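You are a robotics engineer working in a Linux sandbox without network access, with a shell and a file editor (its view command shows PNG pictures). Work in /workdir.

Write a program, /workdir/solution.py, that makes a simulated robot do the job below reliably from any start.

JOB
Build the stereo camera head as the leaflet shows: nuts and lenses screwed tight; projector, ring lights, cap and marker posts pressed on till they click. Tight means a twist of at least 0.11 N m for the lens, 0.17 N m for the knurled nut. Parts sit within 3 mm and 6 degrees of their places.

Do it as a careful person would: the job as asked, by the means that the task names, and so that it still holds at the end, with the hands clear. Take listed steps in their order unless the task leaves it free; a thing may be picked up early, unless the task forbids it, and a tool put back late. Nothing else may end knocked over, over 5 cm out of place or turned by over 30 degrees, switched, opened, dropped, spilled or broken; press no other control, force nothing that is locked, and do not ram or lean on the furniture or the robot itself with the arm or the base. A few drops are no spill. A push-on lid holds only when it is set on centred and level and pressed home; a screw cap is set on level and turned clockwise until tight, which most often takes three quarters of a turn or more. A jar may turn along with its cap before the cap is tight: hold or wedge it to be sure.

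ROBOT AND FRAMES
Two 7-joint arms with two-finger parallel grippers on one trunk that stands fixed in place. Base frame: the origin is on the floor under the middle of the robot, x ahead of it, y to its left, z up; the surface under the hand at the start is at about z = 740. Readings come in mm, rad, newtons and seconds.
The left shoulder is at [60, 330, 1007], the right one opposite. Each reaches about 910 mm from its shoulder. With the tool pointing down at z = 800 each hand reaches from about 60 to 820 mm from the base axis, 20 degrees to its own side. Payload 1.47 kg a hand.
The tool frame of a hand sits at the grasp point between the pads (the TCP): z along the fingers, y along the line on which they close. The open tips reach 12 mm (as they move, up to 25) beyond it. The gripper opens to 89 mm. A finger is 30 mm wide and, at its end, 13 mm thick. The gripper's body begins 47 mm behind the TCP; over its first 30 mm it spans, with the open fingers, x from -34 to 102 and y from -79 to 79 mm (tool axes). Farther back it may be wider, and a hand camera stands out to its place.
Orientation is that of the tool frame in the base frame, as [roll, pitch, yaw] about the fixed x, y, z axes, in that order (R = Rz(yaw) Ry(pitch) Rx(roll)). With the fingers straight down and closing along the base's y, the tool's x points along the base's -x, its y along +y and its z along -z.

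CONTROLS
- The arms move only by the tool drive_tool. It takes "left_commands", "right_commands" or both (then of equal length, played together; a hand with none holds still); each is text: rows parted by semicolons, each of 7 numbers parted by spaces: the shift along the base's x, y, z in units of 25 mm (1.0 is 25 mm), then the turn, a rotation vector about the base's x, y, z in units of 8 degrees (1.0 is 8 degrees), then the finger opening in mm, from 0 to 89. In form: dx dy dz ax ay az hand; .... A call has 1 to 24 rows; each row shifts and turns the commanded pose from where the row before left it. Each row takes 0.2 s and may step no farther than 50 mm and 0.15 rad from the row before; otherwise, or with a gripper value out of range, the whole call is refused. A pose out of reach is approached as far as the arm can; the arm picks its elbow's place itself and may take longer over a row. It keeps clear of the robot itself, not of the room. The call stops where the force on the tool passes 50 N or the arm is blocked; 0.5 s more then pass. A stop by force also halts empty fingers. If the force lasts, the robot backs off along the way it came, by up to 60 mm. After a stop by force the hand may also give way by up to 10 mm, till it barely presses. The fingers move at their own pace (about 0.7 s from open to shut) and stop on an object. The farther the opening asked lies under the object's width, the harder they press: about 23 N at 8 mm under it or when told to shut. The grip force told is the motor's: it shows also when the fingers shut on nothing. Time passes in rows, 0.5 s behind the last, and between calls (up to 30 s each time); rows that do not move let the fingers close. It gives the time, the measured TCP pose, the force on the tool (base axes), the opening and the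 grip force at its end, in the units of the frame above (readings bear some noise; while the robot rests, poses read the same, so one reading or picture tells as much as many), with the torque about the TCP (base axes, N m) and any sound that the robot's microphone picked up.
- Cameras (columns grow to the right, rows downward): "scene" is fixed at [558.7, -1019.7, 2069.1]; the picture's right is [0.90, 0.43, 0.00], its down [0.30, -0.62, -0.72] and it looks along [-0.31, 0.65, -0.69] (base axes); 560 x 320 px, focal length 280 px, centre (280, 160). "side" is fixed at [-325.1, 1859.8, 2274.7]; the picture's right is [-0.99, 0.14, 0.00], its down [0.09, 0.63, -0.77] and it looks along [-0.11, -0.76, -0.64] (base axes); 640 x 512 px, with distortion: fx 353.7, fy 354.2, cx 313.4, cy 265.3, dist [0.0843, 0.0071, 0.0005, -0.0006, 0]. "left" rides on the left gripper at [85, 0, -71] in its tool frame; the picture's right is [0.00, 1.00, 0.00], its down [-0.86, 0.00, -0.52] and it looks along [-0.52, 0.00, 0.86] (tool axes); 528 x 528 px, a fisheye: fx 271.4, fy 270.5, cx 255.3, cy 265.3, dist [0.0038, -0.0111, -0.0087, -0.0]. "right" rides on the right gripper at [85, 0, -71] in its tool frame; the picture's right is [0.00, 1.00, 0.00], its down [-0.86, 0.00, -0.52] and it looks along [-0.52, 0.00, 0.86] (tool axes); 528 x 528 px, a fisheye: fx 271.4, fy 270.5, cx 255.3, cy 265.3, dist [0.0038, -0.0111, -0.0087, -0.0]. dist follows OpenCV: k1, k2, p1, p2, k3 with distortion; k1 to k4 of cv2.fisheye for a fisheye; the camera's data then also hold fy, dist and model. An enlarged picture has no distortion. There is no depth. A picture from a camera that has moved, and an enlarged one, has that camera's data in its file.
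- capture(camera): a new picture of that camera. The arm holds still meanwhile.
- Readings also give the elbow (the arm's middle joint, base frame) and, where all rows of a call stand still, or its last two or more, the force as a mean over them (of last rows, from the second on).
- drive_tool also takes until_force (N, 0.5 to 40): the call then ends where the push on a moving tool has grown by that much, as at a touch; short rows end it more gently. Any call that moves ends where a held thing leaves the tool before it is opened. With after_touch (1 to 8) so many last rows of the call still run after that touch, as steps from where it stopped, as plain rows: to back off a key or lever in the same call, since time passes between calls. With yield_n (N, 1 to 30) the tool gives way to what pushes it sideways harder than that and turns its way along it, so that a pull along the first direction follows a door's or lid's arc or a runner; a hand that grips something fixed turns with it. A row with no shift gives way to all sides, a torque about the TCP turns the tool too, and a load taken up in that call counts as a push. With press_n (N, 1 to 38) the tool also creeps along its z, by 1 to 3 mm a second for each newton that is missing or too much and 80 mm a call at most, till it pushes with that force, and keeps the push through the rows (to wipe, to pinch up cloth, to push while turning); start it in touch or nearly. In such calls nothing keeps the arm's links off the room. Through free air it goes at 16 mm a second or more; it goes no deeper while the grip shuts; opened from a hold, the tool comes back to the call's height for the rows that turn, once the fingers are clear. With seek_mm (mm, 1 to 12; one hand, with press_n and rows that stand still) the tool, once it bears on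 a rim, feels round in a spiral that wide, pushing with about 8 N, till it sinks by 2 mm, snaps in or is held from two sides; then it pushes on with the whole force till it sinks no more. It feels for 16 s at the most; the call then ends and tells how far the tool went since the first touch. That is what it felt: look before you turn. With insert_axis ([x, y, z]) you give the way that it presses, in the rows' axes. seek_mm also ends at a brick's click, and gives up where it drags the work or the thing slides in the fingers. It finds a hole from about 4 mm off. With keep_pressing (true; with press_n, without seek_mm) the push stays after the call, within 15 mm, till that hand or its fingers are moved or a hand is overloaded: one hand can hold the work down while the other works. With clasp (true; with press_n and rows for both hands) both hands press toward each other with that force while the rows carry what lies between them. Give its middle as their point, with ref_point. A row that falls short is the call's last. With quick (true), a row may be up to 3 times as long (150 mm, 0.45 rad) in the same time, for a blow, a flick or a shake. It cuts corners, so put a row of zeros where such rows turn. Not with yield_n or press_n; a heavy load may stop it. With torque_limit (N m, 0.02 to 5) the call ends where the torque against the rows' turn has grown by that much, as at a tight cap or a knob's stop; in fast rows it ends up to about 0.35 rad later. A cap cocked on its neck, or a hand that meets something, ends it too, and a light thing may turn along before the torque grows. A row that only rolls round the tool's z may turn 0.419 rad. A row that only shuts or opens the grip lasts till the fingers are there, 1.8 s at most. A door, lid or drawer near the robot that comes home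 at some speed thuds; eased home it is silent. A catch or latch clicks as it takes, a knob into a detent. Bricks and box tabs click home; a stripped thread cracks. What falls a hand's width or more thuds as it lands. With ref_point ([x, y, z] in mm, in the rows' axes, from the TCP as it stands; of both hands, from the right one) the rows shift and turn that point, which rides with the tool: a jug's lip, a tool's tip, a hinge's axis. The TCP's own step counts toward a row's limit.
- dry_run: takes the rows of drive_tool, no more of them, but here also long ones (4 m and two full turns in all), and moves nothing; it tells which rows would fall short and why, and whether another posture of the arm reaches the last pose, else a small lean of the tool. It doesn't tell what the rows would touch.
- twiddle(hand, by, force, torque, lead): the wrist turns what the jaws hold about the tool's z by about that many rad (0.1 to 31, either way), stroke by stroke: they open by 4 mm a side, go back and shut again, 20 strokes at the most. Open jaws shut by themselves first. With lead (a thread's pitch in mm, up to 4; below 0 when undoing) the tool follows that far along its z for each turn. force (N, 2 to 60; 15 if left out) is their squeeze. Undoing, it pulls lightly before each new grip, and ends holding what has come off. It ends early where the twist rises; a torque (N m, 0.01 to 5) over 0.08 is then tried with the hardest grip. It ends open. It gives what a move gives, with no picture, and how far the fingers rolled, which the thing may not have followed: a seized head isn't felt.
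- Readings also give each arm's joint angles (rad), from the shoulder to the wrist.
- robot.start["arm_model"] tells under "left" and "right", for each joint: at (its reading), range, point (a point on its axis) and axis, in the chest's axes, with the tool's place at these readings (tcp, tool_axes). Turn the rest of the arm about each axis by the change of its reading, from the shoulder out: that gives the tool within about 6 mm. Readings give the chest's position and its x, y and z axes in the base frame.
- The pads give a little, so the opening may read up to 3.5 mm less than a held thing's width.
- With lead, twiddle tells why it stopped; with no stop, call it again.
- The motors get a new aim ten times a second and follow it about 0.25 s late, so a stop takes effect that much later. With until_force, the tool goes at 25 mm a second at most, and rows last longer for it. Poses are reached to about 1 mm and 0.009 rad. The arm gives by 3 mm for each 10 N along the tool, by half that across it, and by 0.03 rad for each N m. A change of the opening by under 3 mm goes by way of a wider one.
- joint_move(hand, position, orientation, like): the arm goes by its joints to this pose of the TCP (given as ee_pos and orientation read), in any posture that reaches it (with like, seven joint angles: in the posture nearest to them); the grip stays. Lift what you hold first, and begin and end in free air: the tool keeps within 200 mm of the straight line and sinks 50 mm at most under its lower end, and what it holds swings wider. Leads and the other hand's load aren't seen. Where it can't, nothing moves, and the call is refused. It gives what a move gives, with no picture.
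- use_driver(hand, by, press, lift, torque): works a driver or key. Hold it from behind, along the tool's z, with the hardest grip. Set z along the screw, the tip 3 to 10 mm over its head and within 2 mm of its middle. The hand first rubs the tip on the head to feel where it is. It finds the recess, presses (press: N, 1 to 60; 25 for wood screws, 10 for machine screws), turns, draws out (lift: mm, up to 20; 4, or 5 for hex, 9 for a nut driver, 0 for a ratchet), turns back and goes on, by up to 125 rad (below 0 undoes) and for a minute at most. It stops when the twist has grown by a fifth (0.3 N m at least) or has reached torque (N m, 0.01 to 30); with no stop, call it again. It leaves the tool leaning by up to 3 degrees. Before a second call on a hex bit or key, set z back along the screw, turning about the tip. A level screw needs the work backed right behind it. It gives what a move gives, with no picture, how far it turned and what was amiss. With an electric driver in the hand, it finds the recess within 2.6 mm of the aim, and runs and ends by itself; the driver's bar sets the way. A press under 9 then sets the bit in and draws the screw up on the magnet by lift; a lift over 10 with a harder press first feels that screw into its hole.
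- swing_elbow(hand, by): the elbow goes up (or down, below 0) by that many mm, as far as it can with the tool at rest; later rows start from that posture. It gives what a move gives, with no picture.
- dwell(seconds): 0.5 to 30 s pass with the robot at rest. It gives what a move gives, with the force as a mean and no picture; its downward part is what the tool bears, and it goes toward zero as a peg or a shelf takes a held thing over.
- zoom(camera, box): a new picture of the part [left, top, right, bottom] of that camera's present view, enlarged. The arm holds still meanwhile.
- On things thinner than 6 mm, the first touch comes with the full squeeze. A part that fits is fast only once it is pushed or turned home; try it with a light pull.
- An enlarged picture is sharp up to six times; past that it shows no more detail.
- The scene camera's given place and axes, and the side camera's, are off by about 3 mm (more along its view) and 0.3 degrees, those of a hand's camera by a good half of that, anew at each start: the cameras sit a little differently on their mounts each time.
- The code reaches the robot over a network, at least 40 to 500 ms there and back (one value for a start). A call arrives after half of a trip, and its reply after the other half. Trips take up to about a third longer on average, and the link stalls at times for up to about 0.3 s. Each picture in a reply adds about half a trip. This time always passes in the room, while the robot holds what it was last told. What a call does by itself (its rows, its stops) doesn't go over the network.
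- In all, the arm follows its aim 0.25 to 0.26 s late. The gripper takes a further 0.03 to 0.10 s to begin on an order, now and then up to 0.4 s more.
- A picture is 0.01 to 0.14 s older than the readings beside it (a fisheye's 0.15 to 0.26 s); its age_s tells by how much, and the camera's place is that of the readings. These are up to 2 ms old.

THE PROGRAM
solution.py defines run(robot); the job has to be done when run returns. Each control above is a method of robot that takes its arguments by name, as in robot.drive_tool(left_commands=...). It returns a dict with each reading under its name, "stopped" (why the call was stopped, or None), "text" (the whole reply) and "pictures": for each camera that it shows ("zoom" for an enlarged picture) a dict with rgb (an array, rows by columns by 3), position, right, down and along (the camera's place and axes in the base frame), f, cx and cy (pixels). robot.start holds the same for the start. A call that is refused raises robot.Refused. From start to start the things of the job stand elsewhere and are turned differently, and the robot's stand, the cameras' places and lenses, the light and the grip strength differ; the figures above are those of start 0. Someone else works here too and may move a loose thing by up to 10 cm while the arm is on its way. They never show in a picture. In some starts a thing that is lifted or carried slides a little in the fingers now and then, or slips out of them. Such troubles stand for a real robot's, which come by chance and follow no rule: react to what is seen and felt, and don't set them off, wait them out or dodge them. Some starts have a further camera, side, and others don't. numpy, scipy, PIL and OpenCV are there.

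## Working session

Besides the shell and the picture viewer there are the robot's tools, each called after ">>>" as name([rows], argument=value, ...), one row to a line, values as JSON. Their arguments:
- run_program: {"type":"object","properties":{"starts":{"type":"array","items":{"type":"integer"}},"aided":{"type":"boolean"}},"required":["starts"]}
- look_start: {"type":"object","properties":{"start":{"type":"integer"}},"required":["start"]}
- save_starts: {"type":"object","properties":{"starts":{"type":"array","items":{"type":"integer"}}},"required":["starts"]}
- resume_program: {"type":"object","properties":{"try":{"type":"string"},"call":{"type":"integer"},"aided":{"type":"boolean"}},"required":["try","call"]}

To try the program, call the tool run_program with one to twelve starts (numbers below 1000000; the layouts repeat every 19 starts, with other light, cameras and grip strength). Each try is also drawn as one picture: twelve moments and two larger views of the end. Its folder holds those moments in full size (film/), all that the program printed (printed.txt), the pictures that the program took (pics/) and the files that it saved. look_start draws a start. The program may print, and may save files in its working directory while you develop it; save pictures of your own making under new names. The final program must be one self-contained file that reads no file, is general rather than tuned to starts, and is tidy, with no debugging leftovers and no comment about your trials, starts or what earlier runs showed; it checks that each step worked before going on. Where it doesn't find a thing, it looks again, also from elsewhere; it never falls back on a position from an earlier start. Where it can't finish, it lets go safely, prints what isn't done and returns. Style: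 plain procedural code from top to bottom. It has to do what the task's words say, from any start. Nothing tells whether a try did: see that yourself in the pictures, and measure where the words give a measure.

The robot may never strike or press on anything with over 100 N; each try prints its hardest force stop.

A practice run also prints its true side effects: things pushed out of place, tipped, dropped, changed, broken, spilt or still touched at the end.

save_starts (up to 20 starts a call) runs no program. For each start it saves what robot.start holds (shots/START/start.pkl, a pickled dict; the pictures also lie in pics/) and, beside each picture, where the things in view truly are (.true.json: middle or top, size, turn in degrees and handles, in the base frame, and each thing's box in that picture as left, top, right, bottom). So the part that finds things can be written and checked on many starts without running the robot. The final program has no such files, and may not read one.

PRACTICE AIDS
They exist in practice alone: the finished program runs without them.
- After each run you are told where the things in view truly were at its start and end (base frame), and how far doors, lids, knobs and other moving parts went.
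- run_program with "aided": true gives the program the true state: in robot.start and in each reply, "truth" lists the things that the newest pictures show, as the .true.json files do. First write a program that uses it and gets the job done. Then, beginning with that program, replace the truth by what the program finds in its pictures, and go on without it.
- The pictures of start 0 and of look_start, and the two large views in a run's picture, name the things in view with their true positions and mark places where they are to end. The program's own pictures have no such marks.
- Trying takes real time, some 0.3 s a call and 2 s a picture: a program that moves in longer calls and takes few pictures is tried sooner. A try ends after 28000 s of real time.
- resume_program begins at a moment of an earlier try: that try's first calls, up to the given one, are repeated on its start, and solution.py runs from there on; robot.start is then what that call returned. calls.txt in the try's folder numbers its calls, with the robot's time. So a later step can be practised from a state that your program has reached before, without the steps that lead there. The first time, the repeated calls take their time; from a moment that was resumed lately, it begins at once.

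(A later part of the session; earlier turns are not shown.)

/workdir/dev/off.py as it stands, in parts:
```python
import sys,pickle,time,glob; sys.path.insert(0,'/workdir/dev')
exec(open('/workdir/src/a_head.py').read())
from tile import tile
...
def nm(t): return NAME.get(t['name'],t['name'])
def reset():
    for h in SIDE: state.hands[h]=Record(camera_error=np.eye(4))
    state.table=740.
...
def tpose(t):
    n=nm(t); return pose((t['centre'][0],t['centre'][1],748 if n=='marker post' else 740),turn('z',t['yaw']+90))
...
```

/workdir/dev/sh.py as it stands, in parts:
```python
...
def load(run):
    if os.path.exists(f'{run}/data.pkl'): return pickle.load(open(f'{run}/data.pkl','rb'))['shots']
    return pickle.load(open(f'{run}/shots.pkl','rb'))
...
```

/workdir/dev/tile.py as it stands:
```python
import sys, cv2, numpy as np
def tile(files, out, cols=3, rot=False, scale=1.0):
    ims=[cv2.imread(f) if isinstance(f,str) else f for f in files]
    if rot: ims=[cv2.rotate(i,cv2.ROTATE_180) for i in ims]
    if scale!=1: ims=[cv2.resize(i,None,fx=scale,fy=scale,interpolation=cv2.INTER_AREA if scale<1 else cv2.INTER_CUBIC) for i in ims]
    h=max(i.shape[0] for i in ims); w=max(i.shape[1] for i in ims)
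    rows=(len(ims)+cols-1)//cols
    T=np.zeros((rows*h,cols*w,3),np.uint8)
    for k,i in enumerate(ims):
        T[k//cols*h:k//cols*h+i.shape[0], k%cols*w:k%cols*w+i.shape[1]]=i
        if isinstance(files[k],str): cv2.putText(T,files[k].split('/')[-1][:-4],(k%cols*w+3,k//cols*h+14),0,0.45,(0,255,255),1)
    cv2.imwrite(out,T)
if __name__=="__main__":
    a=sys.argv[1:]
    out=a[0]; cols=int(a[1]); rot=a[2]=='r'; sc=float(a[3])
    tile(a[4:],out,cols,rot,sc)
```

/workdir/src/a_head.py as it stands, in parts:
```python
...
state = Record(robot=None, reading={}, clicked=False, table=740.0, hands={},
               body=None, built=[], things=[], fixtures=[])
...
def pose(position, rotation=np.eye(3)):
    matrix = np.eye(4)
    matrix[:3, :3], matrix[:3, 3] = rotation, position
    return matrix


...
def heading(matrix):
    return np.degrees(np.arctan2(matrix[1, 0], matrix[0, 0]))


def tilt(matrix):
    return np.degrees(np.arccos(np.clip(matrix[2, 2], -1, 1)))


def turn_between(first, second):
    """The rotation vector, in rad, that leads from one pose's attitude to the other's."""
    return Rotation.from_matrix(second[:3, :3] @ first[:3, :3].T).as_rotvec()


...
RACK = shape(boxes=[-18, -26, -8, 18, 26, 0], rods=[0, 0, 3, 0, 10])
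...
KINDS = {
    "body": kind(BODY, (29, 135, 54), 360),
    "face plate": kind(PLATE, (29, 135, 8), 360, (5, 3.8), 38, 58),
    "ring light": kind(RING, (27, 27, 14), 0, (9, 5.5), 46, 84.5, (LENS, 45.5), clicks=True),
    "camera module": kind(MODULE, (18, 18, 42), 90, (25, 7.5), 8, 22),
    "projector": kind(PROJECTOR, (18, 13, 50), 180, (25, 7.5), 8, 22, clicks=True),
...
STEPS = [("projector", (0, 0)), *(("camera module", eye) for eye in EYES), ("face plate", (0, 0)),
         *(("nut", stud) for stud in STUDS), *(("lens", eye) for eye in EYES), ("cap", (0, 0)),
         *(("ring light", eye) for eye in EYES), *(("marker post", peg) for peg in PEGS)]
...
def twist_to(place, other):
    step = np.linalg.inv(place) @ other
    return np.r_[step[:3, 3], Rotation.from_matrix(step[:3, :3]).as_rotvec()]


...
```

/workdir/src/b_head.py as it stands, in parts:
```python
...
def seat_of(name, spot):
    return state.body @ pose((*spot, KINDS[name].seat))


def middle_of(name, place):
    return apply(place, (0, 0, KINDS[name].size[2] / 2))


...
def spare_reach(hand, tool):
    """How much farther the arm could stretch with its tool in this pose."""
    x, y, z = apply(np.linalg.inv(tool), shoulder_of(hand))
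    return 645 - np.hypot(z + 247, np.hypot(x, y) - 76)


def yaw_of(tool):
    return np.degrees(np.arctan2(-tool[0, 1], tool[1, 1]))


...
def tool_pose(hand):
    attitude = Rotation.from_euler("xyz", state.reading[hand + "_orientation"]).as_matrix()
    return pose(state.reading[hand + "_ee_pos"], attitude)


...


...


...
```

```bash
                                 family=(yaw % (spec.symmetry or 15), lean, offset, share),
                                 cost=abs(lean) + 14 * abs(offset) / offsets[-1] + 20 * (1 - share)))
    return result


def strain(hand, tool):
    """How awkward a pose is for an arm; infinite if it can't be counted on."""
    spare, wrist, across = spare_reach(hand, raised(tool, 30)), wrist_turn(hand, tool), -SIDE[hand] * tool[1, 3]
    if spare < 14 or not 45 < wrist < 335 or across > 190 or abs(tool[2, 1]) > 0.1 or tool[2, 2] > -0.45:
        return np.inf
    return 0.6 * max(50 - spare, 0) + 0.03 * abs(wrist - 130) + 0.04 * max(across + 60, 0)


def crowding(tool, width, maps):
    """How tight the room is for the hand in this pose, and how far it may open there."""
    for heights, (_, leeway, cost) in zip(maps, MARGINS):
        opening = round(width + 2 * leeway)
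        if room_under(hand_points(opening, round(width)), tool, heights) > 0.6:
            return cost, opening
    return np.inf, None


def plan_move(things, targets, straight=False):
    """Chooses a thing, a hand and a grip with which it can be brought to one of the targets."""
    options, best, landings = [], None, {}
    for number, thing in enumerate(things):
        maps = [height_map(thing, margin) for margin, _, _ in MARGINS]
        for hand, grip in product(SIDE, grips(thing.name)):
            if not (straight and (grip.lean or grip.offset)):
                cost = grip.cost + strain(hand, thing.pose @ grip.pose) + 0.05 * apart(thing.pose, targets[0])
                options.append((cost, number, hand, grip, maps))
    for cost, number, hand, grip, maps in sorted(options, key=lambda option: option[0]):
        if cost >= (best.cost if best else np.inf):
            break
        thing = things[number]
        tightness, opening = crowding(thing.pose @ grip.pose, grip.width, maps)
        if opening is None:
            continue
        key = number, hand, grip.family
        if key not in landings:
            landings[key] = landing(hand, thing.name, grip, targets, maps)
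        if landings[key] and cost + tightness + landings[key].cost < (best.cost if best else np.inf):
            end = landings[key]
            best = Record(cost=cost + tightness + end.cost, thing=thing, hand=hand, grip=grip, opening=opening,
                          target=end.tool @ np.linalg.inv(grip.pose), release=end.opening)
    return best


def landing(hand, name, grip, targets, maps):
    """The best tool pose in which a part held in this grip can be set on one of the targets."""
    best = None
    for target, yaw in product(targets, range(0, 360, KINDS[name].symmetry or 15)):
        tool = target @ pose((0, 0, 0), turn("z", yaw)) @ grip.pose
        cost = strain(hand, tool)
        if cost < (best.cost if best else np.inf):
            tightness, opening = crowding(tool, grip.width, maps)
            if cost + tightness < (best.cost if best else np.inf):
                best = Record(cost=cost + tightness, tool=tool, opening=opening)
    return best


def free_spots(thing):
    """Upright poses on the table near the body where there is room for a part and a hand."""
    heights = height_map(thing, KINDS[thing.name].size[0] + 32)
    spots = [pose(apply(state.body, (x, y, 0))) for x in range(-140, 141, 20) for y in range(-260, 261, 20)]
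    spots = [spot for spot in spots if height_at(heights, spot[:3, 3]) < state.table + 1]
    return sorted(spots, key=lambda spot: abs(spot[1, 3]) + 0.5 * spot[0, 3])[:40:5]


# ------------------------------------------------------------------ handling parts

def take(plan):
    """Goes to a part, watching that it stays in place, and grips it."""
    hand, thing, grip = plan.hand, plan.thing, plan.grip
    planned = thing.pose
    top = apply(thing.pose, part_points(thing.name))[:, 2].max()
    over = top + 5 - apply(thing.pose @ grip.pose, hand_points(plan.opening))[:, 2].min()
    make_way_for(hand)
    travel(hand, raised(thing.pose @ grip.pose, over + 25), plan.opening)
    for height in (over, 3):
        measure_thing(hand, thing)
        if apart(planned, thing.pose) > 8:
            raise Trouble(f"the {thing.name} has moved")
        if drive(hand, raised(thing.pose @ grip.pose, height), stride=4, until_force=5):
            raise Trouble(f"the fingers met something on their way to the {thing.name}")
    drive(hand, thing.pose @ grip.pose, stride=2, until_force=5)
    set_fingers(hand, 0)
    if not -4.5 < gap_of(hand) - grip.width < 2.5:
        raise Trouble(f"the fingers did not get the {thing.name}")
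    miss = apply(np.linalg.inv(tool_pose(hand)), (thing.pose @ grip.pose)[:3, 3])
    state.hands[hand].load = Record(thing=thing, hold=pose(miss * (1, 0, 1)) @ np.linalg.inv(grip.pose))


def tool_for(hand, place):
    """The tool pose that brings the held part to this place."""
    return place @ np.linalg.inv(state.hands[hand].load.hold)


def held_pose(hand):
    return tool_pose(hand) @ state.hands[hand].load.hold


def measure_load(hand, view):
    """Measures how the part sits in the fingers, where it may have slid and tilted."""
    load = state.hands[hand].load
    spec = KINDS[load.thing.name]
    starts = [raised(held_pose(hand), -sunk) for sunk in (0, 2.5, 5, 7.5)]
    place, score = best_fit(spec.shape, starts, view, leeway_of(4, 1.5, 4, 3, 3, 3), 3.0, tool_pose(hand)[:3, :3])
    if score < 0.45:
        raise Trouble(f"the {load.thing.name} hangs askew in the fingers")
    load.hold = np.linalg.inv(tool_pose(hand)) @ place


def let_go(hand, opening):
    arm = state.hands[hand]
    if arm.load:
        arm.load.thing.pose, arm.load = held_pose(hand), None
    set_fingers(hand, opening)
    drive(hand, raised(arm.aim, 30), stride=10)


def set_down(hand, place, opening):
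    """Stands the held part on the table."""
    travel(hand, raised(tool_for(hand, place), 20))
    drive(hand, raised(tool_for(hand, place), -4), stride=2, until_force=3)
    let_go(hand, opening)


def pull_plate_closer(thing):
    """Rakes the plate toward the robot with leaning fingertips if it lies too far out."""
    hand = "left" if thing.pose[1, 3] > 0 else "right"
    outward = thing.pose[:3, 0] * np.sign(thing.pose[0, 0])
    upright = pose(thing.pose[:3, 3] + UP * 50, fingers_down(0))
    heights, pull = height_map(thing, 8), 0
    while spare_reach(hand, shifted(upright, -pull * outward)) < 45 and pull < 120:
        ahead = shifted(thing.pose, -(pull + 22) * outward)
        if room_under(part_points(thing.name), ahead, heights) < -2:
            break
        pull += 4
    if pull < 15:
        return
    attitude = fingers_down(np.degrees(np.arctan2(-outward[1], -outward[0])), 35)

    def rake(beyond):
        edge = apply(thing.pose, (0, 0, 0)) * (1, 1, 0) + (29 + beyond) * outward + UP * (state.table + 2)
        return pose(edge - attitude @ (-15, 0, tip_reach(70)), attitude)

    make_way_for(hand)
    travel(hand, raised(rake(16), 50), 70)
    for height in (18, 0):
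        measure_thing(hand, thing)
        drive(hand, raised(rake(16), height), stride=3, until_force=4)
    start = tool_pose(hand)
    drive(hand, rake(4 - pull), stride=5, until_force=12)
    thing.pose = shifted(thing.pose, -outward * max(apart(start, tool_pose(hand)) - 12, 0))
    drive(hand, shifted(state.hands[hand].aim, 5 * outward + 45 * UP), stride=10)
    measure_thing(hand, thing)


# ------------------------------------------------------------------ building

def aim_at_seat(hand, name, spot, turned):
    """Holds the part over its place and measures both in the same pictures. Gives the pose
    in which the part will be home."""
    spec = KINDS[name]
    hover = spec.rim - spec.seat + 20
    wide_part = spec.size[1] > 100
    aside = (-65 * wide_part, 0, hover)
    travel(hand, shifted(tool_for(hand, seat_of(name, spot) @ turned), aside))
    rim = apply(seat_of(name, spot), (0, 0, spec.rim - spec.seat))
    view = wide = look(hand, rim, 140 if wide_part else 115)
    if not wide_part:
        view = look(hand, rim + UP * (6 + spec.size[2] / 2), 22 + max(spec.size[0], spec.size[2] / 2))
    measure_load(hand, view)
    in_hand = (spec.shape, held_pose(hand))
    measure_body(screened(wide, in_hand))
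    seat = seat_of(name, spot)
    if spec.base:
        form, height = spec.base
        expected = state.body @ pose((*spot, height))
        place, score = best_fit(form, [expected], screened(view, in_hand, *covers(height)),
                                leeway_of(0.6, 0.6, 0.05, 0, 0, 0), 1.5)
        if score > 0.4:
            seat = shifted(seat, (place - expected)[:3, 3] * (1, 1, 0))
    return seat @ turned


def covers(height):
    """The plate, if it is on, hides what stands on the body at this height."""
    return [(PLATE, seat_of("face plate", (0, 0)))] if height < 46 and len(state.built) > 3 else []


def enter(hand, home):
    """Lowers the held part into the mouth of its place, feeling for it if it lands on the rim."""
    load = state.hands[hand].load
    spec = KINDS[load.thing.name]
    drop = spec.rim - spec.seat
    inside = drop - (1.1 if spec.pitch else 3)
    settle(hand, raised(tool_for(hand, home), drop + 3.5), load.hold[:3, 3])
    drive(hand, raised(tool_for(hand, home), drop - 7), stride=1.5, until_force=3)
    if held_pose(hand)[2, 3] - home[2, 3] > inside:
        drive(hand, pause=2, press_n=6, seek_mm=3, insert_axis=[0, 0, -1])
    return held_pose(hand)[2, 3] - home[2, 3] < inside


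def push_home(hand, home):
    """Pushes the held part straight down till it is home. Tells whether it clicked, if it should."""
    arm = state.hands[hand]
    spec = KINDS[arm.load.thing.name]
    for force in (6, 10, 14, 18):
        left = held_pose(hand)[2, 3] - home[2, 3]
        if left < 2 and (state.clicked or not spec.clicks):
            break
        if left > 9:
            drive(hand, raised(arm.aim, 6 - left), stride=3, until_force=force)
            left = held_pose(hand)[2, 3] - home[2, 3]
        drive(hand, raised(arm.aim, -left - force / 3), stride=1.5, until_force=force)
    return state.clicked or not spec.clicks


def roll(hand, clockwise, sink, opening):
    """Rows that turn the tool about the upright, in rad, and the pose in which they end."""
    aim = state.hands[hand].aim
    count = int(abs(clockwise) / 0.41) + 1
    rows = [row(np.divide(sink, count), -UP * clockwise / count, opening)] * count
    return rows, pose(aim[:3, 3] + sink, turn("z", -np.degrees(clockwise)) @ aim[:3, :3])


def screw_tight(hand, home, opening):
    """Runs the gripped part down its thread in long strokes and tightens it. Tells whether
    the twist that was asked for came up."""
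    arm = state.hands[hand]
    spec = KINDS[arm.load.thing.name]
    axis, lowest = arm.aim[:3, 3].copy(), tool_for(hand, home)[2, 3]
    load, arm.load = arm.load, None
    for _ in range(10):
        wound = SIDE[hand] * state.reading[hand + "_joint angles"][6]
        axis[2] = max(axis[2] - spec.pitch * (wound + 2.9) / (2 * np.pi), lowest)
        rows, goal = roll(hand, wound + 2.9, axis - arm.aim[:3, 3], 0)
        if play(hand, rows, goal, 0.5, torque_limit=0.55 * spec.torque):
            break
        wound = SIDE[hand] * state.reading[hand + "_joint angles"][6]
        rows, goal = roll(hand, wound - 2.9, axis - arm.aim[:3, 3], opening)
        still = (0, 0, 0), (0, 0, 0)
        play(hand, [row(*still, opening), *rows, row(*still, 0)], goal, 0.5)
        if abs(gap_of(hand) - 2 * spec.size[0]) > 4.5:
            raise Trouble(f"the {load.thing.name} left its thread")
    for _ in range(3):
        reply = call("twiddle", hand=hand, by=4, lead=spec.pitch, torque=spec.torque)
        arm.aim, arm.opening = tool_pose(hand), gap_of(hand)
        if reply["stopped"]:
            break
    load.thing.pose = pose((*arm.aim[:2, 3], home[2, 3]))
    return "rose to the torque" in str(reply["stopped"])


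def inspect(hand, thing, spot):
    """Looks how a part that has been let go sits on the body. Gives its height over its seat
    if it is centred and upright there, else None."""
    spec = KINDS[thing.name]
    view = look(hand, middle_of(thing.name, seat_of(thing.name, spot)), max(85, spec.size[1]))
    measure_body(screened(view, (spec.shape, thing.pose)) if spec.size[1] < 100 else view)
    starts = [raised(thing.pose, height) for height in (0, -3, 3, 6)]
    place, score = best_fit(spec.shape, starts, screened(view, (assembly(), state.body)), leeway_of(4, 4, 4, 3, 3, 3))
    if score < 0.45:
        raise Trouble(f"the {thing.name} is not where it was put")
    seat = seat_of(thing.name, spot)
    if apart(place, seat) > 2.5 or tilt(place) > 5:
        thing.pose = place
        return None
    thing.pose = pose(place[:3, 3], turn("z", heading(place)))
    return place[2, 3] - seat[2, 3]


def fetch(name, spot):
    """Grips a loose part so that it can be set on its place, moving it to a better spot first if needed."""
    for _ in range(3):
        things = [thing for thing in state.things if thing.name == name]
        if name == "face plate":
            pull_plate_closer(things[0])
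        plan = plan_move(things, [seat_of(name, spot)])
        if plan:
            take(plan)
            return plan
        spots = free_spots(things[0])
        plan = spots and plan_move(things, spots)
        if not plan:
            break
        take(plan)
        set_down(plan.hand, plan.target, plan.release)
    raise Trouble(f"there is no way to grip the {name}")


def put_on(name, spot):
    """Brings a part to its place and starts it there. Gives the part and the hand that did it."""
    spec = KINDS[name]
    plan = fetch(name, spot)
    hand, turned = plan.hand, np.linalg.inv(seat_of(name, spot)) @ plan.target
    state.clicked = False
    for _ in range(3):
        home = aim_at_seat(hand, name, spot, turned)
        if enter(hand, home):
            plan.thing.fast = not spec.pitch and push_home(hand, home)
            let_go(hand, plan.release)
            return plan.thing, hand
    raise Trouble(f"the {name} does not go into its place")


def fasten(thing, spot):
    """Grips a part that has been started on its place, and screws or pushes it home."""
    spec, home = KINDS[thing.name], seat_of(thing.name, spot)
    plan = plan_move([thing], [home], straight=bool(spec.pitch))
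    if not plan:
        raise Trouble(f"there is no way to grip the {thing.name}")
    take(plan)
    if spec.pitch:
        thing.fast = screw_tight(plan.hand, home, plan.grip.width + 9)
    else:
        thing.fast = push_home(plan.hand, home)
    let_go(plan.hand, plan.opening)
    return plan.hand


def back_off():
    """Puts back whatever the hands hold and lifts them clear."""
    for hand, arm in state.hands.items():
        if arm.load:
            opening = gap_of(hand) + 12
            try:
                set_down(hand, arm.load.thing.pose, opening)
            except Trouble:
                arm.load = None
                drive(hand, raised(arm.aim, -100), stride=3, until_force=3)
                let_go(hand, opening)
        elif arm.opening < gap_of(hand) - 3:
            let_go(hand, gap_of(hand) + 12)


def install(name, spot):
    """One step of the leaflet, tried again after each trouble. Tells whether it is done."""
    spec, last_seen = KINDS[name], None
    for attempt in range(8):
        try:
            if attempt or not any(thing.name == name for thing in state.things):
                take_stock(name, last_seen)
            thing, hand = put_on(name, spot)
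            for _ in range(4):
                height = inspect(hand, thing, spot)
                if height is None or height > spec.rim - spec.seat:
                    thing, hand = put_on(name, spot)
                elif thing.fast and height < 2.2:
                    state.things.remove(thing)
                    state.built.append((name, spot))
                    return True
                else:
                    hand = fasten(thing, spot)
        except Trouble as trouble:
            print(f"Trying again: {trouble}.")
            working = [hand for hand, arm in state.hands.items() if not arm.parked]
            last_seen = tool_pose(working[0])[:3, 3] if working else None
            back_off()
    return False


def begin(robot):
    state.robot, state.reading = robot, dict(robot.start)
    state.body, state.built, state.things, state.fixtures = None, [], [], []
    for hand in SIDE:
        lens = robot.start["pictures"].get(hand) or robot.capture(camera=hand)["pictures"][hand]
        state.hands[hand] = Record(aim=tool_pose(hand), opening=89, load=None, parked=False, lens=lens,
                                   mount=np.linalg.inv(tool_pose(hand)) @ camera_pose(lens), camera_error=np.eye(4))


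def run(robot):
    begin(robot)
    for name, spot in STEPS:
        if not install(name, spot):
            print("Not done:", ", ".join(step[0] for step in STEPS[len(state.built):]))
            break
    else:
        print("The stereo camera head is built.")
    for hand in SIDE:
        park(hand)
E
python3 - <<'E'
s=open('/workdir/src/a_head.py').read()
s=s.replace('''def make_view(''','''def camera_pose(picture):
    left, _, right = np.linalg.svd(np.array([picture["right"], picture["down"], picture["along"]], float).T)
    return pose(picture["position"], left @ right)


def make_view(''').replace('''    left, _, right = np.linalg.svd(np.array([picture["right"], picture["down"], picture["along"]], float).T)
    return Record(hand=hand, image=image, blockers=blockers, mount=pose(picture["position"], left @ right),''','''    return Record(hand=hand, image=image, blockers=blockers, mount=camera_pose(picture),''')
s=s.replace('''TONES = (''','''MAP_CORNER, MAP_CELL, MAP_SIZE = (60, -760), 2.0, (470, 760)
# Room for the hand, from ample to tight: gap to other things, gap to the gripped part, cost.
MARGINS = ((8, 8, 0), (4, 6, 6), (2, 3.5, 20))
TONES = (''')
open('/workdir/src/a_head.py','w').write(s)
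E
```

```text
(no output)
```

```bash
cd /workdir && ls runs/019_start7/pics | head -5; df -h /workdir | tail -1
sed -i "s#exec(open('/workdir/src/a_head.py').read())#exec(open('/workdir/src/a_head.py').read()+open('/workdir/src/b_head.py').read())#; s#\"face plate\":\"plate\",##" dev/off.py
cat > dev/t12.py <<'E'
exec(open('/workdir/dev/off.py').read())
import multiprocessing as mp
L=pickle.load(open('/workdir/dev/layouts.pkl','rb'))
def job(n):
    reset(); state.reading={'chest position':[0,0,1007.]}; state.built=[]; out=[]
    state.body=tpose([t for t in L[n] if nm(t)=='body'][0])
    state.things=[Record(name=nm(t),pose=tpose(t)) for t in L[n] if nm(t) in KINDS and nm(t)!='body']
    state.fixtures=[(RACK,pose(t.pose[:3,3])) for t in state.things if t.name=='marker post']
    t0=time.time()
    for name,spot in STEPS:
        th=[t for t in state.things if t.name==name]; p=plan_move(th,[seat_of(name,spot)])
        if p is None:
            q=plan_move(th,free_spots(th[0])) if name!='face plate' else None
            out.append(f"{name}:NONE relay {q and round(q.cost)}"); t=th[0]
        else:
            t=p.thing
            if p.cost>45 or p.grip.lean or p.grip.offset or p.opening-p.grip.width<12: out.append(f"{name}:{p.hand[0]} c{p.cost:.0f} {p.grip.family[1:]} op{p.opening-p.grip.width:.0f}/{p.release-p.grip.width:.0f} sp{spare_reach(p.hand,t.pose@p.grip.pose):.0f}")
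        state.things=[x for x in state.things if x is not t]; state.built.append((name,spot))
    return f"{n} {time.time()-t0:.0f}s "+' | '.join(out)
with mp.Pool(2) as P: print('\n'.join(P.map(job,range(19))))
E
export OMP_NUM_THREADS=1 OPENBLAS_NUM_THREADS=1; time python3 dev/t12.py
```

```text
000_left.json
000_left.png
000_right.json
000_right.png
000_scene.json
/dev/vda        252G  2.6G   79G   4% /
0 25s face plate:l c76 (38, 20, 1) op16/16 sp19
1 19s nut:l c25 (7, 0, 1) op16/16 sp45
2 16s 
3 22s face plate:l c42 (0, -40, 1) op16/16 sp18 | lens:r c39 (14, 0, 1) op16/16 sp58 | cap:r c43 (7, 0, 1) op16/7 sp52
4 20s 
5 17s 
6 15s 
7 13s nut:l c23 (-7, 0, 1) op12/16 sp283
8 13s face plate:r c46 (0, -40, 1) op16/16 sp22
9 16s camera module:r c50 (14, 0, 0.65) op16/16 sp57
10 14s 
11 13s face plate:l c17 (0, -20, 1) op16/16 sp51
12 11s face plate:l c68 (-30, -20, 1) op16/16 sp27
13 11s cap:r c45 (7, 0, 1) op16/7 sp54
14 11s face plate:r c65 (22, 20, 1) op16/16 sp15 | lens:l c26 (7, 0, 1) op16/16 sp43
15 10s lens:r c34 (7, 0, 1) op16/16 sp55
16 10s face plate:r c42 (0, -40, 1) op16/16 sp19
17 10s camera module:l c34 (14, 0, 0.65) op16/16 sp62 | face plate:NONE relay None
18 10s nut:r c23 (-7, 0, 1) op12/16 sp288
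real	2m22.092s
user	4m31.464s
sys	0m1.674s
```

```bash
cd /workdir && cat > dev/diag.py <<'E'


# ---- development only: logging against the truth
import pickle, time, traceback
LOG, REPLIES, TRUTH = [], [], {}
_N = {"stereo head body": "body", "dot projector": "projector", "diffuser cap": "cap", "knurled nut": "nut"}
np.set_printoptions(precision=1, suppress=True, linewidth=200)
def log(*a):
    LOG.append(f"{len(REPLIES):4d} {state.reading.get('clock', 0):5.0f} " + " ".join(str(x) for x in a))
    with open("log.txt", "a") as f: f.write(LOG[-1] + "\n")
def true_of(name, point):
    c = [t for t in state.reading.get("truth") or [] if _N.get(t["name"], t["name"]) == name]
    if not c: return "-"
    t = min(c, key=lambda t: np.linalg.norm(np.subtract(t["centre"], point)))
    return f"true-est {np.subtract(t['centre'], point)} yaw {t['yaw']} tilt {t['tilt']}"
def wrap(name, after=None, before=None):
    inner = globals()[name]
    def outer(*a, **k):
        b = before(*a, **k) if before else None
        r = inner(*a, **k)
        if after: after(r, b, *a, **k)
        return r
    globals()[name] = outer
def _call(r, b, control, **k):
    pics = {c: {x: y for x, y in p.items() if x != "rgb"} for c, p in r.get("pictures", {}).items()}
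    REPLIES.append((control, k, dict(r, pictures=pics)))
    extra = {x: str(v)[:70] for x, v in r.items() if v is not None and not x.startswith(("stopped in", "left_", "right_", "chest", "text", "pictures", "clock", "truth", "left joints", "right joints"))}
    if "stopped" in extra: extra["stopped"] = str(r["stopped"]).split("): ")[-1].split(";")[0][:60]
    h = "left" if "left_commands" in k or k.get("hand") == "left" else "right"
    if extra and control != "zoom": log("   ", control[:5], {x: v for x, v in k.items() if "commands" not in x and x != "hand"}, extra, r[h + "_ee_pos"], "F", r[h + "_contact_force"], "gap", r[h + "_finger_gap"])
wrap("call", _call)
SCORE = [0]
def _bf(r, b, *a, **k): SCORE[0] = round(float(r[1]), 2)
wrap("best_fit", _bf)
def _lk(r, b, *a, **k): SCORE[0] = round(float(r), 2)
wrap("likeness", _lk)
wrap("install", None, lambda name, spot: log("==", name, spot))
wrap("take_stock", lambda r, b, *a: log("stock", [(t.name[:4], t.pose[:2, 3].round().astype(int).tolist(), round(tilt(t.pose))) for t in state.things] if len(state.built) else len(state.things), "body", state.body[:3, 3], round(heading(state.body), 1)))
wrap("calibrate", lambda r, b, *a: log("cameras", [twist_to(np.eye(4), h.camera_error) * [1, 1, 1, 57.3, 57.3, 57.3] for h in state.hands.values()]))
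wrap("plan_move", lambda r, b, *a, **k: log("plan", r and (r.hand, round(r.cost), r.grip.family, "at", r.thing.pose[:3, 3], "yaw", round(yaw_of(r.thing.pose @ r.grip.pose)), "->", round(yaw_of(r.target @ r.grip.pose)), r.opening, r.release)))
wrap("measure_thing", lambda r, b, hand, t: log("  thing", SCORE[0], "moved", t.pose[:3, 3] - b[:3, 3], true_of(t.name, middle_of(t.name, t.pose))), lambda hand, t: t.pose)
wrap("measure_body", lambda r, b, v: log("  body", SCORE[0], "moved", state.body[:3, 3] - b[:3, 3], round(heading(state.body), 2), true_of("body", middle_of("body", state.body))), lambda v: state.body)
def _ml(r, b, hand, v):
    l = state.hands[hand].load; d = tool_pose(hand) @ b
    log("  load", SCORE[0], "slid", held_pose(hand)[:3, 3] - d[:3, 3], np.degrees(turn_between(d, held_pose(hand))), true_of(l.thing.name, middle_of(l.thing.name, held_pose(hand))))
wrap("measure_load", _ml, lambda hand, v: state.hands[hand].load.hold)
wrap("aim_at_seat", lambda r, b, hand, name, spot, turned: log("  seat", SCORE[0], "shift", (r - seat_of(name, spot))[:2, 3]))
HOME = [None]
def _rel(hand): return held_pose(hand)[:3, 3] - HOME[0][:3, 3]
def _drive(r, b, hand, *p, **k):
    if HOME[0] is not None and state.hands[hand].load: log("     rel", _rel(hand), round(tilt(held_pose(hand)), 1), "stop" if r else "", {x: v for x, v in k.items() if x in ("until_force", "press_n")})
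wrap("drive", _drive)
def _home(hand, home): HOME[0] = home
def _done(tag):
    def f(r, b, *a): HOME[0] = None; log("  " + tag, r)
    return f
wrap("enter", _done("entered"), _home)
wrap("push_home", _done("pushed"), _home)
wrap("back_off", None, lambda: HOME.__setitem__(0, None) or log("!! back off", traceback.format_exc().strip().split("\n")[-1], "score", SCORE[0]))
wrap("screw_tight", lambda r, b, *a: log("  tight", r, "calls", len(REPLIES) - b), lambda *a: len(REPLIES))
wrap("inspect", lambda r, b, hand, t, spot: log("  inspect", SCORE[0], "height", r and round(r, 1), "off", (t.pose - seat_of(t.name, spot))[:2, 3], true_of(t.name, middle_of(t.name, t.pose))))
wrap("pull_plate_closer", lambda r, b, t: log("  raked", t.pose[:3, 3] - b[:3, 3], round(heading(t.pose) - heading(b), 1)), lambda t: t.pose)
_run = run
def run(robot):
    t0 = time.process_time()
    try:
        _run(robot)
    finally:
        log("end", "cpu", round(time.process_time() - t0))
        pickle.dump((dict(robot.start, pictures={c: {x: y for x, y in p.items() if x != "rgb"} for c, p in robot.start["pictures"].items()}), REPLIES), open("replies.pkl", "wb"))
E
cat > build.sh <<'E'
#!/bin/sh
cd /workdir
if [ "$1" = final ]; then cat src/a_head.py src/b_head.py > solution.py; else cat src/a_head.py src/b_head.py dev/diag.py > solution.py; fi
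python3 -c "import ast;ast.parse(open('/workdir/solution.py').read())" && wc -l solution.py
E
chmod +x build.sh; ./build.sh
```

```text
1361 solution.py
```

>>> run_program(starts=[4,17], aided=true)

```text
start 4: the program crashed; ended at 804 s after 397 calls; force stops 0; side effects: none; picture: runs/021_start4/film.png
truly, at the start (base frame, mm): face plate middle [561.0, 89.0, 744.0], turned -89.0 degrees; camera module middle [553.0, 299.0, 761.0], turned 16.0 degrees; camera module middle [304.0, -190.0, 761.0], turned -18.0 degrees; dot projector middle [375.0, 370.0, 765.0], turned 148.0 degrees; diffuser cap middle [590.0, -90.0, 746.0], turned -110.0 degrees; lens middle [393.0, 265.0, 759.0], turned 172.0 degrees; ring light middle [673.0, 182.0, 747.0], turned -96.0 degrees; knurled nut middle [461.0, 262.0, 748.0], turned -99.0 degrees; lens middle [539.0, -249.0, 759.0], turned -177.0 degrees; ring light middle [382.0, -88.0, 747.0], turned -90.0 degrees; knurled nut middle [407.0, -191.0, 748.0], turned 73.0 degrees; marker post middle [310.0, 150.0, 789.0], turned 90.0 degrees; marker post middle [310.0, 90.0, 789.0], turned 90.0 degrees; marker post middle [310.0, 30.0, 789.0], turned 90.0 degrees; stereo head body middle [445.0, 90.0, 767.0], turned -90.0 degrees; leaflet middle [827.0, 46.0, 873.0], turned -90.0 degrees
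truly, at the end (base frame, mm): face plate middle [445.0, 92.0, 782.0], turned -90.0 degrees; camera module middle [444.0, 156.0, 769.0], turned 1.0 degrees; camera module middle [444.0, 28.0, 769.0], turned 0.0 degrees; dot projector middle [444.0, 92.0, 773.0], turned 90.0 degrees; diffuser cap middle [444.0, 92.0, 795.0], turned -81.0 degrees; lens middle [444.0, 28.0, 805.0], turned 140.0 degrees; ring light middle [445.0, 156.0, 794.0], turned -111.0 degrees; knurled nut middle [452.0, 212.0, 795.0], turned -106.0 degrees; lens middle [444.0, 156.0, 805.0], turned -128.0 degrees; ring light middle [445.0, 28.0, 794.0], turned -90.0 degrees; knurled nut middle [452.0, -28.0, 795.0], turned 64.0 degrees; marker post middle [310.0, 150.0, 789.0], turned 90.0 degrees; marker post middle [494.0, 62.0, 789.0], turned 105.0 degrees; marker post middle [310.0, 30.0, 789.0], turned 90.0 degrees; stereo head body middle [444.0, 92.0, 767.0], turned -90.0 degrees; red plug middle [295.0, -418.0, 747.0], turned 0.0 degrees
Trying again: the lens is not where it was.
Traceback (most recent call last):
  File "solution.py", line 1358, in run
    _run(robot)
    ~~~~^^^^^^^
  File "solution.py", line 1285, in run
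    if not install(name, spot):
           ~~~~~~~^^^^^^^^^^^^
  File "solution.py", line 1311, in outer
    r = inner(*a, **k)
  File "solution.py", line 1260, in install
    state.things.remove(thing)
    ~~~~~~~~~~~~~~~~~~~^^^^^^^
ValueError: The truth value of an array with more than one element is ambiguous. Use a.any() or a.all()

start 17: the program ran to its end; ended at 1299 s after 519 calls; force stops 0; side effects: none; picture: runs/021_start17/film.png
truly, at the start (base frame, mm): face plate middle [761.0, -13.0, 744.0], turned 89.0 degrees; camera module middle [769.0, 211.0, 761.0], turned 7.0 degrees; camera module middle [651.0, -259.0, 761.0], turned -113.0 degrees; dot projector middle [469.0, 303.0, 765.0], turned -138.0 degrees; diffuser cap middle [478.0, -226.0, 746.0], turned 59.0 degrees; lens middle [661.0, 218.0, 759.0], turned 73.0 degrees; ring light middle [670.0, 351.0, 747.0], turned -48.0 degrees; knurled nut middle [545.0, 379.0, 748.0], turned -98.0 degrees; lens middle [670.0, -184.0, 759.0], turned 122.0 degrees; ring light middle [456.0, -107.0, 747.0], turned -84.0 degrees; knurled nut middle [495.0, -167.0, 748.0], turned 9.0 degrees; marker post middle [460.0, 100.0, 789.0], turned 90.0 degrees; marker post middle [460.0, 40.0, 789.0], turned 90.0 degrees; marker post middle [460.0, -20.0, 789.0], turned 90.0 degrees; stereo head body middle [595.0, 40.0, 767.0], turned -90.0 degrees
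truly, at the end (base frame, mm): face plate middle [592.0, 36.0, 782.0], turned -91.0 degrees; camera module middle [593.0, 99.0, 769.0], turned -92.0 degrees; camera module middle [590.0, -29.0, 769.0], turned -91.0 degrees; dot projector middle [592.0, 35.0, 773.0], turned -91.0 degrees; diffuser cap middle [478.0, -226.0, 746.0], turned 59.0 degrees; lens middle [661.0, 218.0, 759.0], turned 73.0 degrees; ring light middle [670.0, 351.0, 747.0], turned -48.0 degrees; knurled nut middle [550.0, 299.0, 748.0], turned -97.0 degrees; lens middle [670.0, -184.0, 759.0], turned 122.0 degrees; ring light middle [456.0, -107.0, 747.0], turned -84.0 degrees; knurled nut middle [597.0, -86.0, 800.0], turned 134.0 degrees; marker post middle [460.0, 100.0, 789.0], turned 90.0 degrees; marker post middle [460.0, 40.0, 789.0], turned 90.0 degrees; marker post middle [460.0, -20.0, 789.0], turned 90.0 degrees; red plug middle [445.0, -468.0, 747.0], turned 0.0 degrees; white plug middle [534.0, -515.0, 746.0], turned 0.0 degrees
Trying again: the camera module is not where it was.
Trying again: the body is not where it was.
Trying again: the nut does not go into its place.
Trying again: the nut does not go into its place.
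Trying again: the nut is not where it was.
Trying again: the nut does not go into its place.
Trying again: the nut does not go into its place.
Trying again: the nut does not go into its place.
Trying again: the nut does not go into its place.
Not done: nut, nut, lens, lens, cap, ring light, ring light, marker post, marker post, marker post
```

```bash
cd /workdir && cut -c1-190 runs/021_start4/log.txt | grep -v "^ *[0-9]* *[0-9]*     drive {'until_force': [0-9]*} {'stopped': 'the push" | head -150
```

```text
   0     0 == projector (0, 0)
   1     4     drive {} {'left hand out of reach, approached as far as the arm can': "row 14 (row 14: the arm would meet the robot's body; short by 2.0 mm a"} [354.1, 258.8, 1100.3] F [0.1, 
   2     4     drive {} {'left hand out of reach, approached as far as the arm can': "row 1 (row 1: the arm would meet the robot's body; short by 2.0 mm and"} [353.9, 259.2, 1100.6] F [-0.5,
   8     9     drive {} {'left hand out of reach, approached as far as the arm can': "row 1 (row 1: the arm would meet the robot's body; short by 32.0 mm an"} [353.9, 259.3, 1100.6] F [0.3, 
  17    47     drive {} {'left hand out of reach, approached as far as the arm can': 'row 6 (row 6: joint 2, 7 at its end (1 is at the shoulder); short by 1'} [257.9, 164.8, 900.2] F [0.4, 0
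  27    64 cameras [array([ 0.1, -1.2, -1.8, -0.1,  0.1,  0. ]), array([ 0.8, -0.5, -1.1, -0.1, -0.1,  0.1])]
  40   110 stock 14 body [445.9  89.7 741.5] -0.2
  40   110 plan ('left', 15, (90, 0, 0, 1), 'at', array([376.5, 370.4, 740.1]), 'yaw', 149, '->', 90, 52, 52)
  43   142   thing 0.76 moved [-1.5  1.1  0.3] true-est [-0.  -1.5 -0.4] yaw 148.0 tilt 0
  45   144   thing 0.79 moved [ 0.1 -0.1  0.5] true-est [-0.1 -1.4 -0.9] yaw 148.0 tilt 0
  53   154   load 0.63 slid [1.4 0.3 0.5] [-0.8  0.5 -0. ] true-est [-2.  -1.2 -1.4] yaw 90.0 tilt 0
  53   154   body 0.79 moved [ 0.8  0.6 -0.1] 0.09 true-est [-1.7 -0.3 -1.3] yaw -90.0 tilt 0
  53   154   seat 0.79 shift [0. 0.]
  54   156      rel [-0.   0.  17.7] 0.4  {'until_force': 4}
  55   159      rel [0.2 0.5 6.6] 0.2  {'until_force': 3}
  55   159   entered True
  56   160     drive {'until_force': 6} {'heard': 'snap'} [444.8, 90.3, 790.4] F [0.0, 0.3, 3.4] gap 35.9
  56   160      rel [-0.5  0.2  0. ] 0.6  {'until_force': 6}
  56   160   pushed True
  59   163   body 0.82 moved [-0.1 -0.1  0.2] 0.02 true-est [-1.6 -0.2 -1.5] yaw -90.0 tilt 0
  59   163   inspect 0.78 height 0.2 off [0.1 0.5] true-est [-1.7 -0.7 -1.7] yaw 90.0 tilt 0
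  59   163 == camera module (0, -64)
  59   163 plan ('right', 17, (0, 0, 0, 1), 'at', array([ 304.5, -190.2,  740. ]), 'yaw', -107, '->', -90, 52, 52)
  63   170   thing 0.82 moved [-1.1 -0.9  0.9] true-est [ 0.6  1.1 -0.9] yaw -18.0 tilt 0
  65   172   thing 0.85 moved [ 0.3 -0.1  1. ] true-est [ 0.2  1.2 -1.8] yaw -18.0 tilt 0
  73   182   load 0.82 slid [-1.6  0.6  0.2] [-0.9  0.2  0. ] true-est [ 0.6  1.1 -2.5] yaw 0.0 tilt 1
  73   182   body 0.83 moved [-2.3 -0.8  0.4] 0.03 true-est [ 0.7  0.7 -2. ] yaw -90.0 tilt 0
  73   182   seat 0.83 shift [0. 0.]
  74   184      rel [-1.2 -0.7 17.9] 0.3  {'until_force': 4}
  75   185      rel [ 0.2 -0.1 17.5] 0.3  {'until_force': 4}
  76   187      rel [-0.5 -0.6  7.1] 0.3  {'until_force': 3}
  76   187   entered True
  77   189      rel [-0.2 -0.2 -0.3] 0.1  {'until_force': 6}
  77   189   pushed True
  80   192   body 0.75 moved [ 0.3  0.4 -0. ] -0.0 true-est [ 0.4  0.3 -1.9] yaw -90.0 tilt 0
  80   192   inspect 0.86 height 0.1 off [ 0.4 -0.2] true-est [ 0.   0.4 -2. ] yaw 0.0 tilt 0
  80   192 == camera module (0, 64)
  80   192 plan ('left', 10, (0, 0, 0, 1), 'at', array([555.1, 298.9, 741.2]), 'yaw', 105, '->', 90, 52, 52)
  84   199   thing 0.86 moved [-0.3  1.2  0.2] true-est [-1.8 -1.  -1.4] yaw 16.0 tilt 0
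  86   201   thing 0.86 moved [-0.1 -0.2 -0. ] true-est [-1.7 -0.8 -1.4] yaw 16.0 tilt 0
  94   211   load 0.77 slid [1.6 0.9 0.2] [ 0.4 -0.3  0. ] true-est [-1.8 -0.8 -1.2] yaw 0.0 tilt 1
  94   211   body 0.85 moved [ 2.   0.5 -0.3] -0.18 true-est [-1.6 -0.2 -1.6] yaw -90.0 tilt 0
  94   211   seat 0.85 shift [ 0. -0.]
  95   213      rel [ 0.3  0.7 16. ] 0.4  {'until_force': 4}
  96   214      rel [ 0.9  0.7 17.5] 0.4  {'until_force': 4}
  97   215      rel [ 0.8  0.6 17.2] 0.3  {'until_force': 4}
  98   216      rel [-0.5  0.3 17.6] 0.3  {'until_force': 4}
  99   218     drive {'until_force': 3} {'stopped': 'the force on the tool changed by as much as was asked'} [445.1, 154.8, 802.5] F [0.1, 1.2, -0.6] gap 35.8
  99   218      rel [-0.4  0.3 11.1] 0.1 stop {'until_force': 3}
 100   228     drive {'press_n': 6, 'seek_mm': 3, 'insert_axis': [0, 0, -1]} {'stopped': 'it sank and bears again, or is held from two sides', 'the left tool went since the first touch': '[-
 100   228      rel [-3.   2.2  0. ] 0.6 stop {'press_n': 6}
 100   228   entered True
 100   228   pushed True
 103   231   body 0.76 moved [-1.9  1.4  0.1] 0.84 true-est [-1.7 -0.7 -1.7] yaw -89.0 tilt 0
 103   231   inspect 0.87 height -0.0 off [0.2 0.5] true-est [-1.  -0.2 -1.6] yaw 1.0 tilt 0
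 103   231 == face plate (0, 0)
 103   231   raked [0. 0. 0.] 0.0
 103   231 plan ('left', 12, (90, 0, 0, 1), 'at', array([562. ,  88.4, 741.8]), 'yaw', 91, '->', 91, 70, 74)
 107   235   thing 0.93 moved [0.4 1.2 0.4] true-est [-1.4 -0.5 -2.2] yaw -89.0 tilt 0
 109   238   thing 0.91 moved [-0.1 -0.4 -0.4] true-est [-1.3 -0.2 -1.8] yaw -89.0 tilt 0
 115   245   load 0.94 slid [ 1.6  0.2 -0.4] [ 0.3 -0.4  0. ] true-est [-1.5 -0.2 -1.6] yaw -89.0 tilt 1
 115   245   body 0.87 moved [ 0.4 -0.2 -0.8] 1.1 true-est [-2.1 -0.5 -0.9] yaw -89.0 tilt 0
 115   245   seat 0.87 shift [-0.  0.]
 116   249      rel [-0.6  0.5 23.2] 0.1  {'until_force': 4}
 117   250      rel [-0.5  0.5 22.7] 0.1  {'until_force': 4}
 118   251      rel [ 0.2  0.2 23.4] 0.1  {'until_force': 4}
 119   253      rel [ 0.6 -0.4 12.7] 0.3  {'until_force': 3}
 119   253   entered True
 120   255      rel [ 0.3 -0.6  6.8] 0.3  {'until_force': 6}
 121   257     drive {'until_force': 6} {'stopped': 'the force on the tool changed by as much as was asked'} [444.3, 90.7, 802.6] F [0.3, -0.2, 0.5] gap 58.1
 121   257      rel [ 0.6 -0.3  1.1] 0.0 stop {'until_force': 6}
 121   257   pushed True
 124   259   body 0.51 moved [0.3 0.1 1.3] 0.91 true-est [-2.4 -0.6 -2.2] yaw -89.0 tilt 0
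 124   259   inspect 0.93 height 0.8 off [ 0.5 -0.6] true-est [-1.9 -0.  -2.9] yaw -89.0 tilt 0
 124   259 == nut (8, -120.3)
 124   259 plan ('right', 10, (0, 0, 0, 1), 'at', array([ 407.1, -191.3,  740. ]), 'yaw', -105, '->', -89, 41, 41)
 128   268   thing 0.78 moved [-1.  -1.7  0.2] true-est [ 0.9  2.  -0.7] yaw 73.0 tilt 0
 130   271   thing 0.77 moved [-0.5  0.3  0.2] true-est [ 1.5  1.7 -0.9] yaw 73.0 tilt 0
 137   278   load 0.8 slid [-0.7  1.5  2.5] [-1.2 -0.   0. ] true-est [ 0.6  0.6 -2.6] yaw 89.0 tilt 0
 137   278   body 0.8 moved [-1.3 -1.1  0.5] 0.21 true-est [-1.1  0.5 -2.6] yaw -89.0 tilt 0
 137   278   seat 0.47 shift [0.1 0.1]
 138   280      rel [-0.4 -0.  11.6] 0.2  {'until_force': 4}
 139   282     drive {'until_force': 3} {'stopped': 'the force on the tool changed by as much as was asked'} [452.7, -31.8, 823.0] F [-1.2, -0.3, -0.5] gap 23.8
 139   282      rel [-0.6  0.3  6.7] 0.1 stop {'until_force': 3}
 139   282   entered True
 142   284   body 0.79 moved [-0.6 -0.3  0.1] 0.39 true-est [-0.4  0.8 -2.8] yaw -89.0 tilt 0
 142   284   inspect 0.71 height 7.5 off [-0.2  1. ] true-est [ 0.9  0.  -3.8] yaw 89.0 tilt 0
 142   284 plan ('right', 3, (0, 0, 0, 1), 'at', array([452.1, -29. , 796.3]), 'yaw', -90, '->', -90, 41, 41)
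 144   286   thing 0.81 moved [ 0.1  0.3 -0.1] true-est [ 0.8 -0.3 -3.7] yaw 89.0 tilt 0
 146   288   thing 0.79 moved [-0.1 -0.1 -0.1] true-est [ 1.  -0.2 -3.7] yaw 89.0 tilt 0
 164   352     drive {'torque_limit': 0.1375} {'stopped': 'the torque grew by the amount asked'} [451.8, -28.9, 821.2] F [-2.6, 0.5, -0.6] gap 24.2
 165   363     twidd {'by': 4, 'lead': 1.0, 'torque': 0.25} {'stopped': 'the twist at the wrist rose to the torque asked for', 'fingers rolled': '0.035', 'strokes': '2'} [451.8, -28.8, 821.2
 165   363   tight True calls 16
 168   366   body 0.71 moved [ 0.6 -0.4  0.1] 0.22 true-est [-1.   0.2 -2.9] yaw -89.0 tilt 0
 168   366   inspect 0.77 height 0.6 off [-0.4  0.6] true-est [ 1.   0.9 -3. ] yaw 65.0 tilt 0
 168   366 == nut (8, 120.3)
 168   366 plan ('left', 4, (0, 0, 0, 1), 'at', array([463. , 261.8, 740. ]), 'yaw', 90, '->', 105, 41, 41)
 172   373   thing 0.81 moved [0.1 2.  0.1] true-est [-2.1 -1.8 -0.7] yaw -99.0 tilt 0
 174   375   thing 0.78 moved [-0.6  0.4 -0. ] true-est [-1.5 -2.2 -0.6] yaw -99.0 tilt 0
 181   382   load 0.76 slid [ 2.  -0.4  1.5] [-1.5 -0.7  0. ] true-est [-1.7 -0.7 -1. ] yaw -77.0 tilt 0
 181   382   body 0.85 moved [ 1.   1.3 -0.6] 0.51 true-est [-2.  -1.  -2.3] yaw -89.0 tilt 0
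 181   382   seat 0.26 shift [0. 0.]
 182   384      rel [-0.9 -1.3 11.5] 0.3  {'until_force': 4}
 183   385      rel [-0.2 -0.1 11.9] 0.3  {'until_force': 4}
 184   387     drive {'until_force': 3} {'stopped': 'the force on the tool changed by as much as was asked'} [450.5, 211.6, 822.7] F [-0.1, -0.6, -2.4] gap 24.1
 184   387      rel [0.2 0.1 5.9] 0.3 stop {'until_force': 3}
 184   387   entered True
 187   390   body 0.8 moved [ 0.6 -1.1 -0.3] 0.43 true-est [-1.6  0.  -2.1] yaw -90.0 tilt 0
 187   390   inspect 0.76 height 5.2 off [-0.8  0.3] true-est [-0.9 -0.6 -0.7] yaw -77.0 tilt 0
 187   390 plan ('left', 0, (0, 0, 0, 1), 'at', array([451.9, 210.6, 793.2]), 'yaw', 120, '->', 105, 41, 41)
 189   392   thing 0.74 moved [-0.7  0.7  0. ] true-est [-0.1 -1.3 -0.7] yaw -77.0 tilt 0
 191   394   thing 0.75 moved [0.7 0.2 0.1] true-est [-0.8 -1.5 -0.8] yaw -77.0 tilt 0
 209   463     drive {'torque_limit': 0.1375} {'stopped': 'the torque grew by the amount asked'} [451.8, 211.5, 816.2] F [0.2, -0.2, 0.3] gap 23.8
 210   475     twidd {'by': 4, 'lead': 1.0, 'torque': 0.25} {'stopped': 'the twist at the wrist rose to the torque asked for', 'fingers rolled': '0.035', 'strokes': '2'} [451.6, 211.5, 815.8
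 210   475   tight True calls 16
 213   477   body 0.72 moved [-1.   2.2  0.1] -0.15 true-est [-0.6 -0.2 -2.2] yaw -90.0 tilt 0
 213   477   inspect 0.76 height -1.0 off [-1.  -0.5] true-est [ 0.1  0.  -0.6] yaw -106.0 tilt 0
 213   477 == lens (0, -64)
 213   477 plan ('left', 13, (0, 0, 0, 1), 'at', array([394.9, 264.6, 740. ]), 'yaw', 120, '->', 90, 48, 48)
 216   485   thing 0.73 moved [-0.8  1.7  0.7] true-est [-1.1 -1.4 -1.2] yaw 172.0 tilt 0
 218   488   thing 0.82 moved [-0.2 -0.5  0.5] true-est [-0.9 -0.8 -1.7] yaw 172.0 tilt 0
 226   497   load 0.71 slid [1.7 0.1 0.9] [ 0.5  0.1 -0. ] true-est [-1.3 -0.  -2.3] yaw 139.0 tilt 1
 226   497   body 0.84 moved [ 1.8 -0.3  0.5] 0.06 true-est [-2.3  0.1 -2.7] yaw -90.0 tilt 0
 226   497   seat 0.79 shift [-0.4 -0. ]
 227   499      rel [0.3 0.7 8.4] 0.0  {'until_force': 4}
 228   500      rel [0.3 0.8 8.2] 0.1  {'until_force': 4}
 229   501      rel [-0.3 -0.5  8.1] 0.1  {'until_force': 4}
 230   502      rel [0.3 0.6 7.9] 0.2  {'until_force': 4}
 231   504     drive {'until_force': 3} {'stopped': 'the force on the tool changed by as much as was asked'} [444.3, 28.4, 828.2] F [-0.5, -0.6, -0.7] gap 31.7
 231   504      rel [0.1 0.8 1.5] 0.1 stop {'until_force': 3}
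 231   504   entered True
 234   506   body 0.79 moved [-0.2  0.2 -0.2] 0.14 true-est [-2.1 -0.1 -2.5] yaw -90.0 tilt 0
 234   506   inspect 0.83 height 1.0 off [-0.3  0.9] true-est [-2.  -1.  -1.5] yaw 140.0 tilt 0
 234   506 plan ('left', 3, (0, 0, 0, 1), 'at', array([446.,  29., 789.]), 'yaw', 90, '->', 90, 48, 48)
 237   509   thing 0.86 moved [0.1 0.2 0.1] true-est [-2.1 -1.2 -1.6] yaw 140.0 tilt 0
 239   511   thing 0.86 moved [-0.2 -0.3  0.1] true-est [-1.9 -0.9 -1.7] yaw 140.0 tilt 0
 249   544     drive {'torque_limit': 0.09350000000000001} {'stopped': 'the torque grew by the amount asked'} [444.7, 28.6, 827.0] F [-0.4, -0.8, 0.8] gap 31.3
 250   555     twidd {'by': 4, 'lead': 0.75, 'torque': 0.17} {'stopped': 'the twist at the wrist rose to the torque asked for', 'fingers rolled': '0.035', 'strokes': '2'} [444.9, 28.5, 827.0
 250   555   tight True calls 8
 253   558   body 0.75 moved [ 0.1 -0.5  0.1] 0.0 true-est [-2.2  0.4 -2.6] yaw -90.0 tilt 0
 253   558   inspect 0.82 height -0.9 off [-0.1  0.3] true-est [-2.1  0.  -1.7] yaw 140.0 tilt 0
 253   558 == lens (0, 64)
 253   558 plan ('right', 30, (0, 0, 0, 1), 'at', array([ 539.6, -249.7,  741.1]), 'yaw', -123, '->', -75, 48, 48)
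 257   565 !! back off <run_path>.Trouble: the lens is not where it was score 0.04
 269   578 stock [('ring', [382, -88], 0), ('ring', [675, 181], 0), ('lens', [574, -306], 0), ('mark', [312, 149], 0), ('mark', [310, 91], 0), ('mark', [310, 31], 0), ('cap', [592, -91], 0)]
 269   578 plan ('right', 33, (0, 0, 0, 1), 'at', array([ 573.9, -305.9,  740.4]), 'yaw', -120, '->', -75, 48, 48)
 272   600   thing 0.75 moved [-1.5  0.1  0.5] true-est [ 0.5  0.8 -1.3] yaw -175.0 tilt 0
 274   602   thing 0.73 moved [0.  0.3 0.5] true-est [ 0.5  0.5 -1.9] yaw -175.0 tilt 0
 282   613   load 0.76 slid [-0.7  0.5  1.6] [0.3 0.2 0. ] true-est [ 0.8  0.1 -2.6] yaw -130.0 tilt 0
 282   613   body 0.78 moved [-1.3 -0.5  0.5] 0.2 true-est [-0.3  1.  -2.4] yaw -90.0 tilt 0
```

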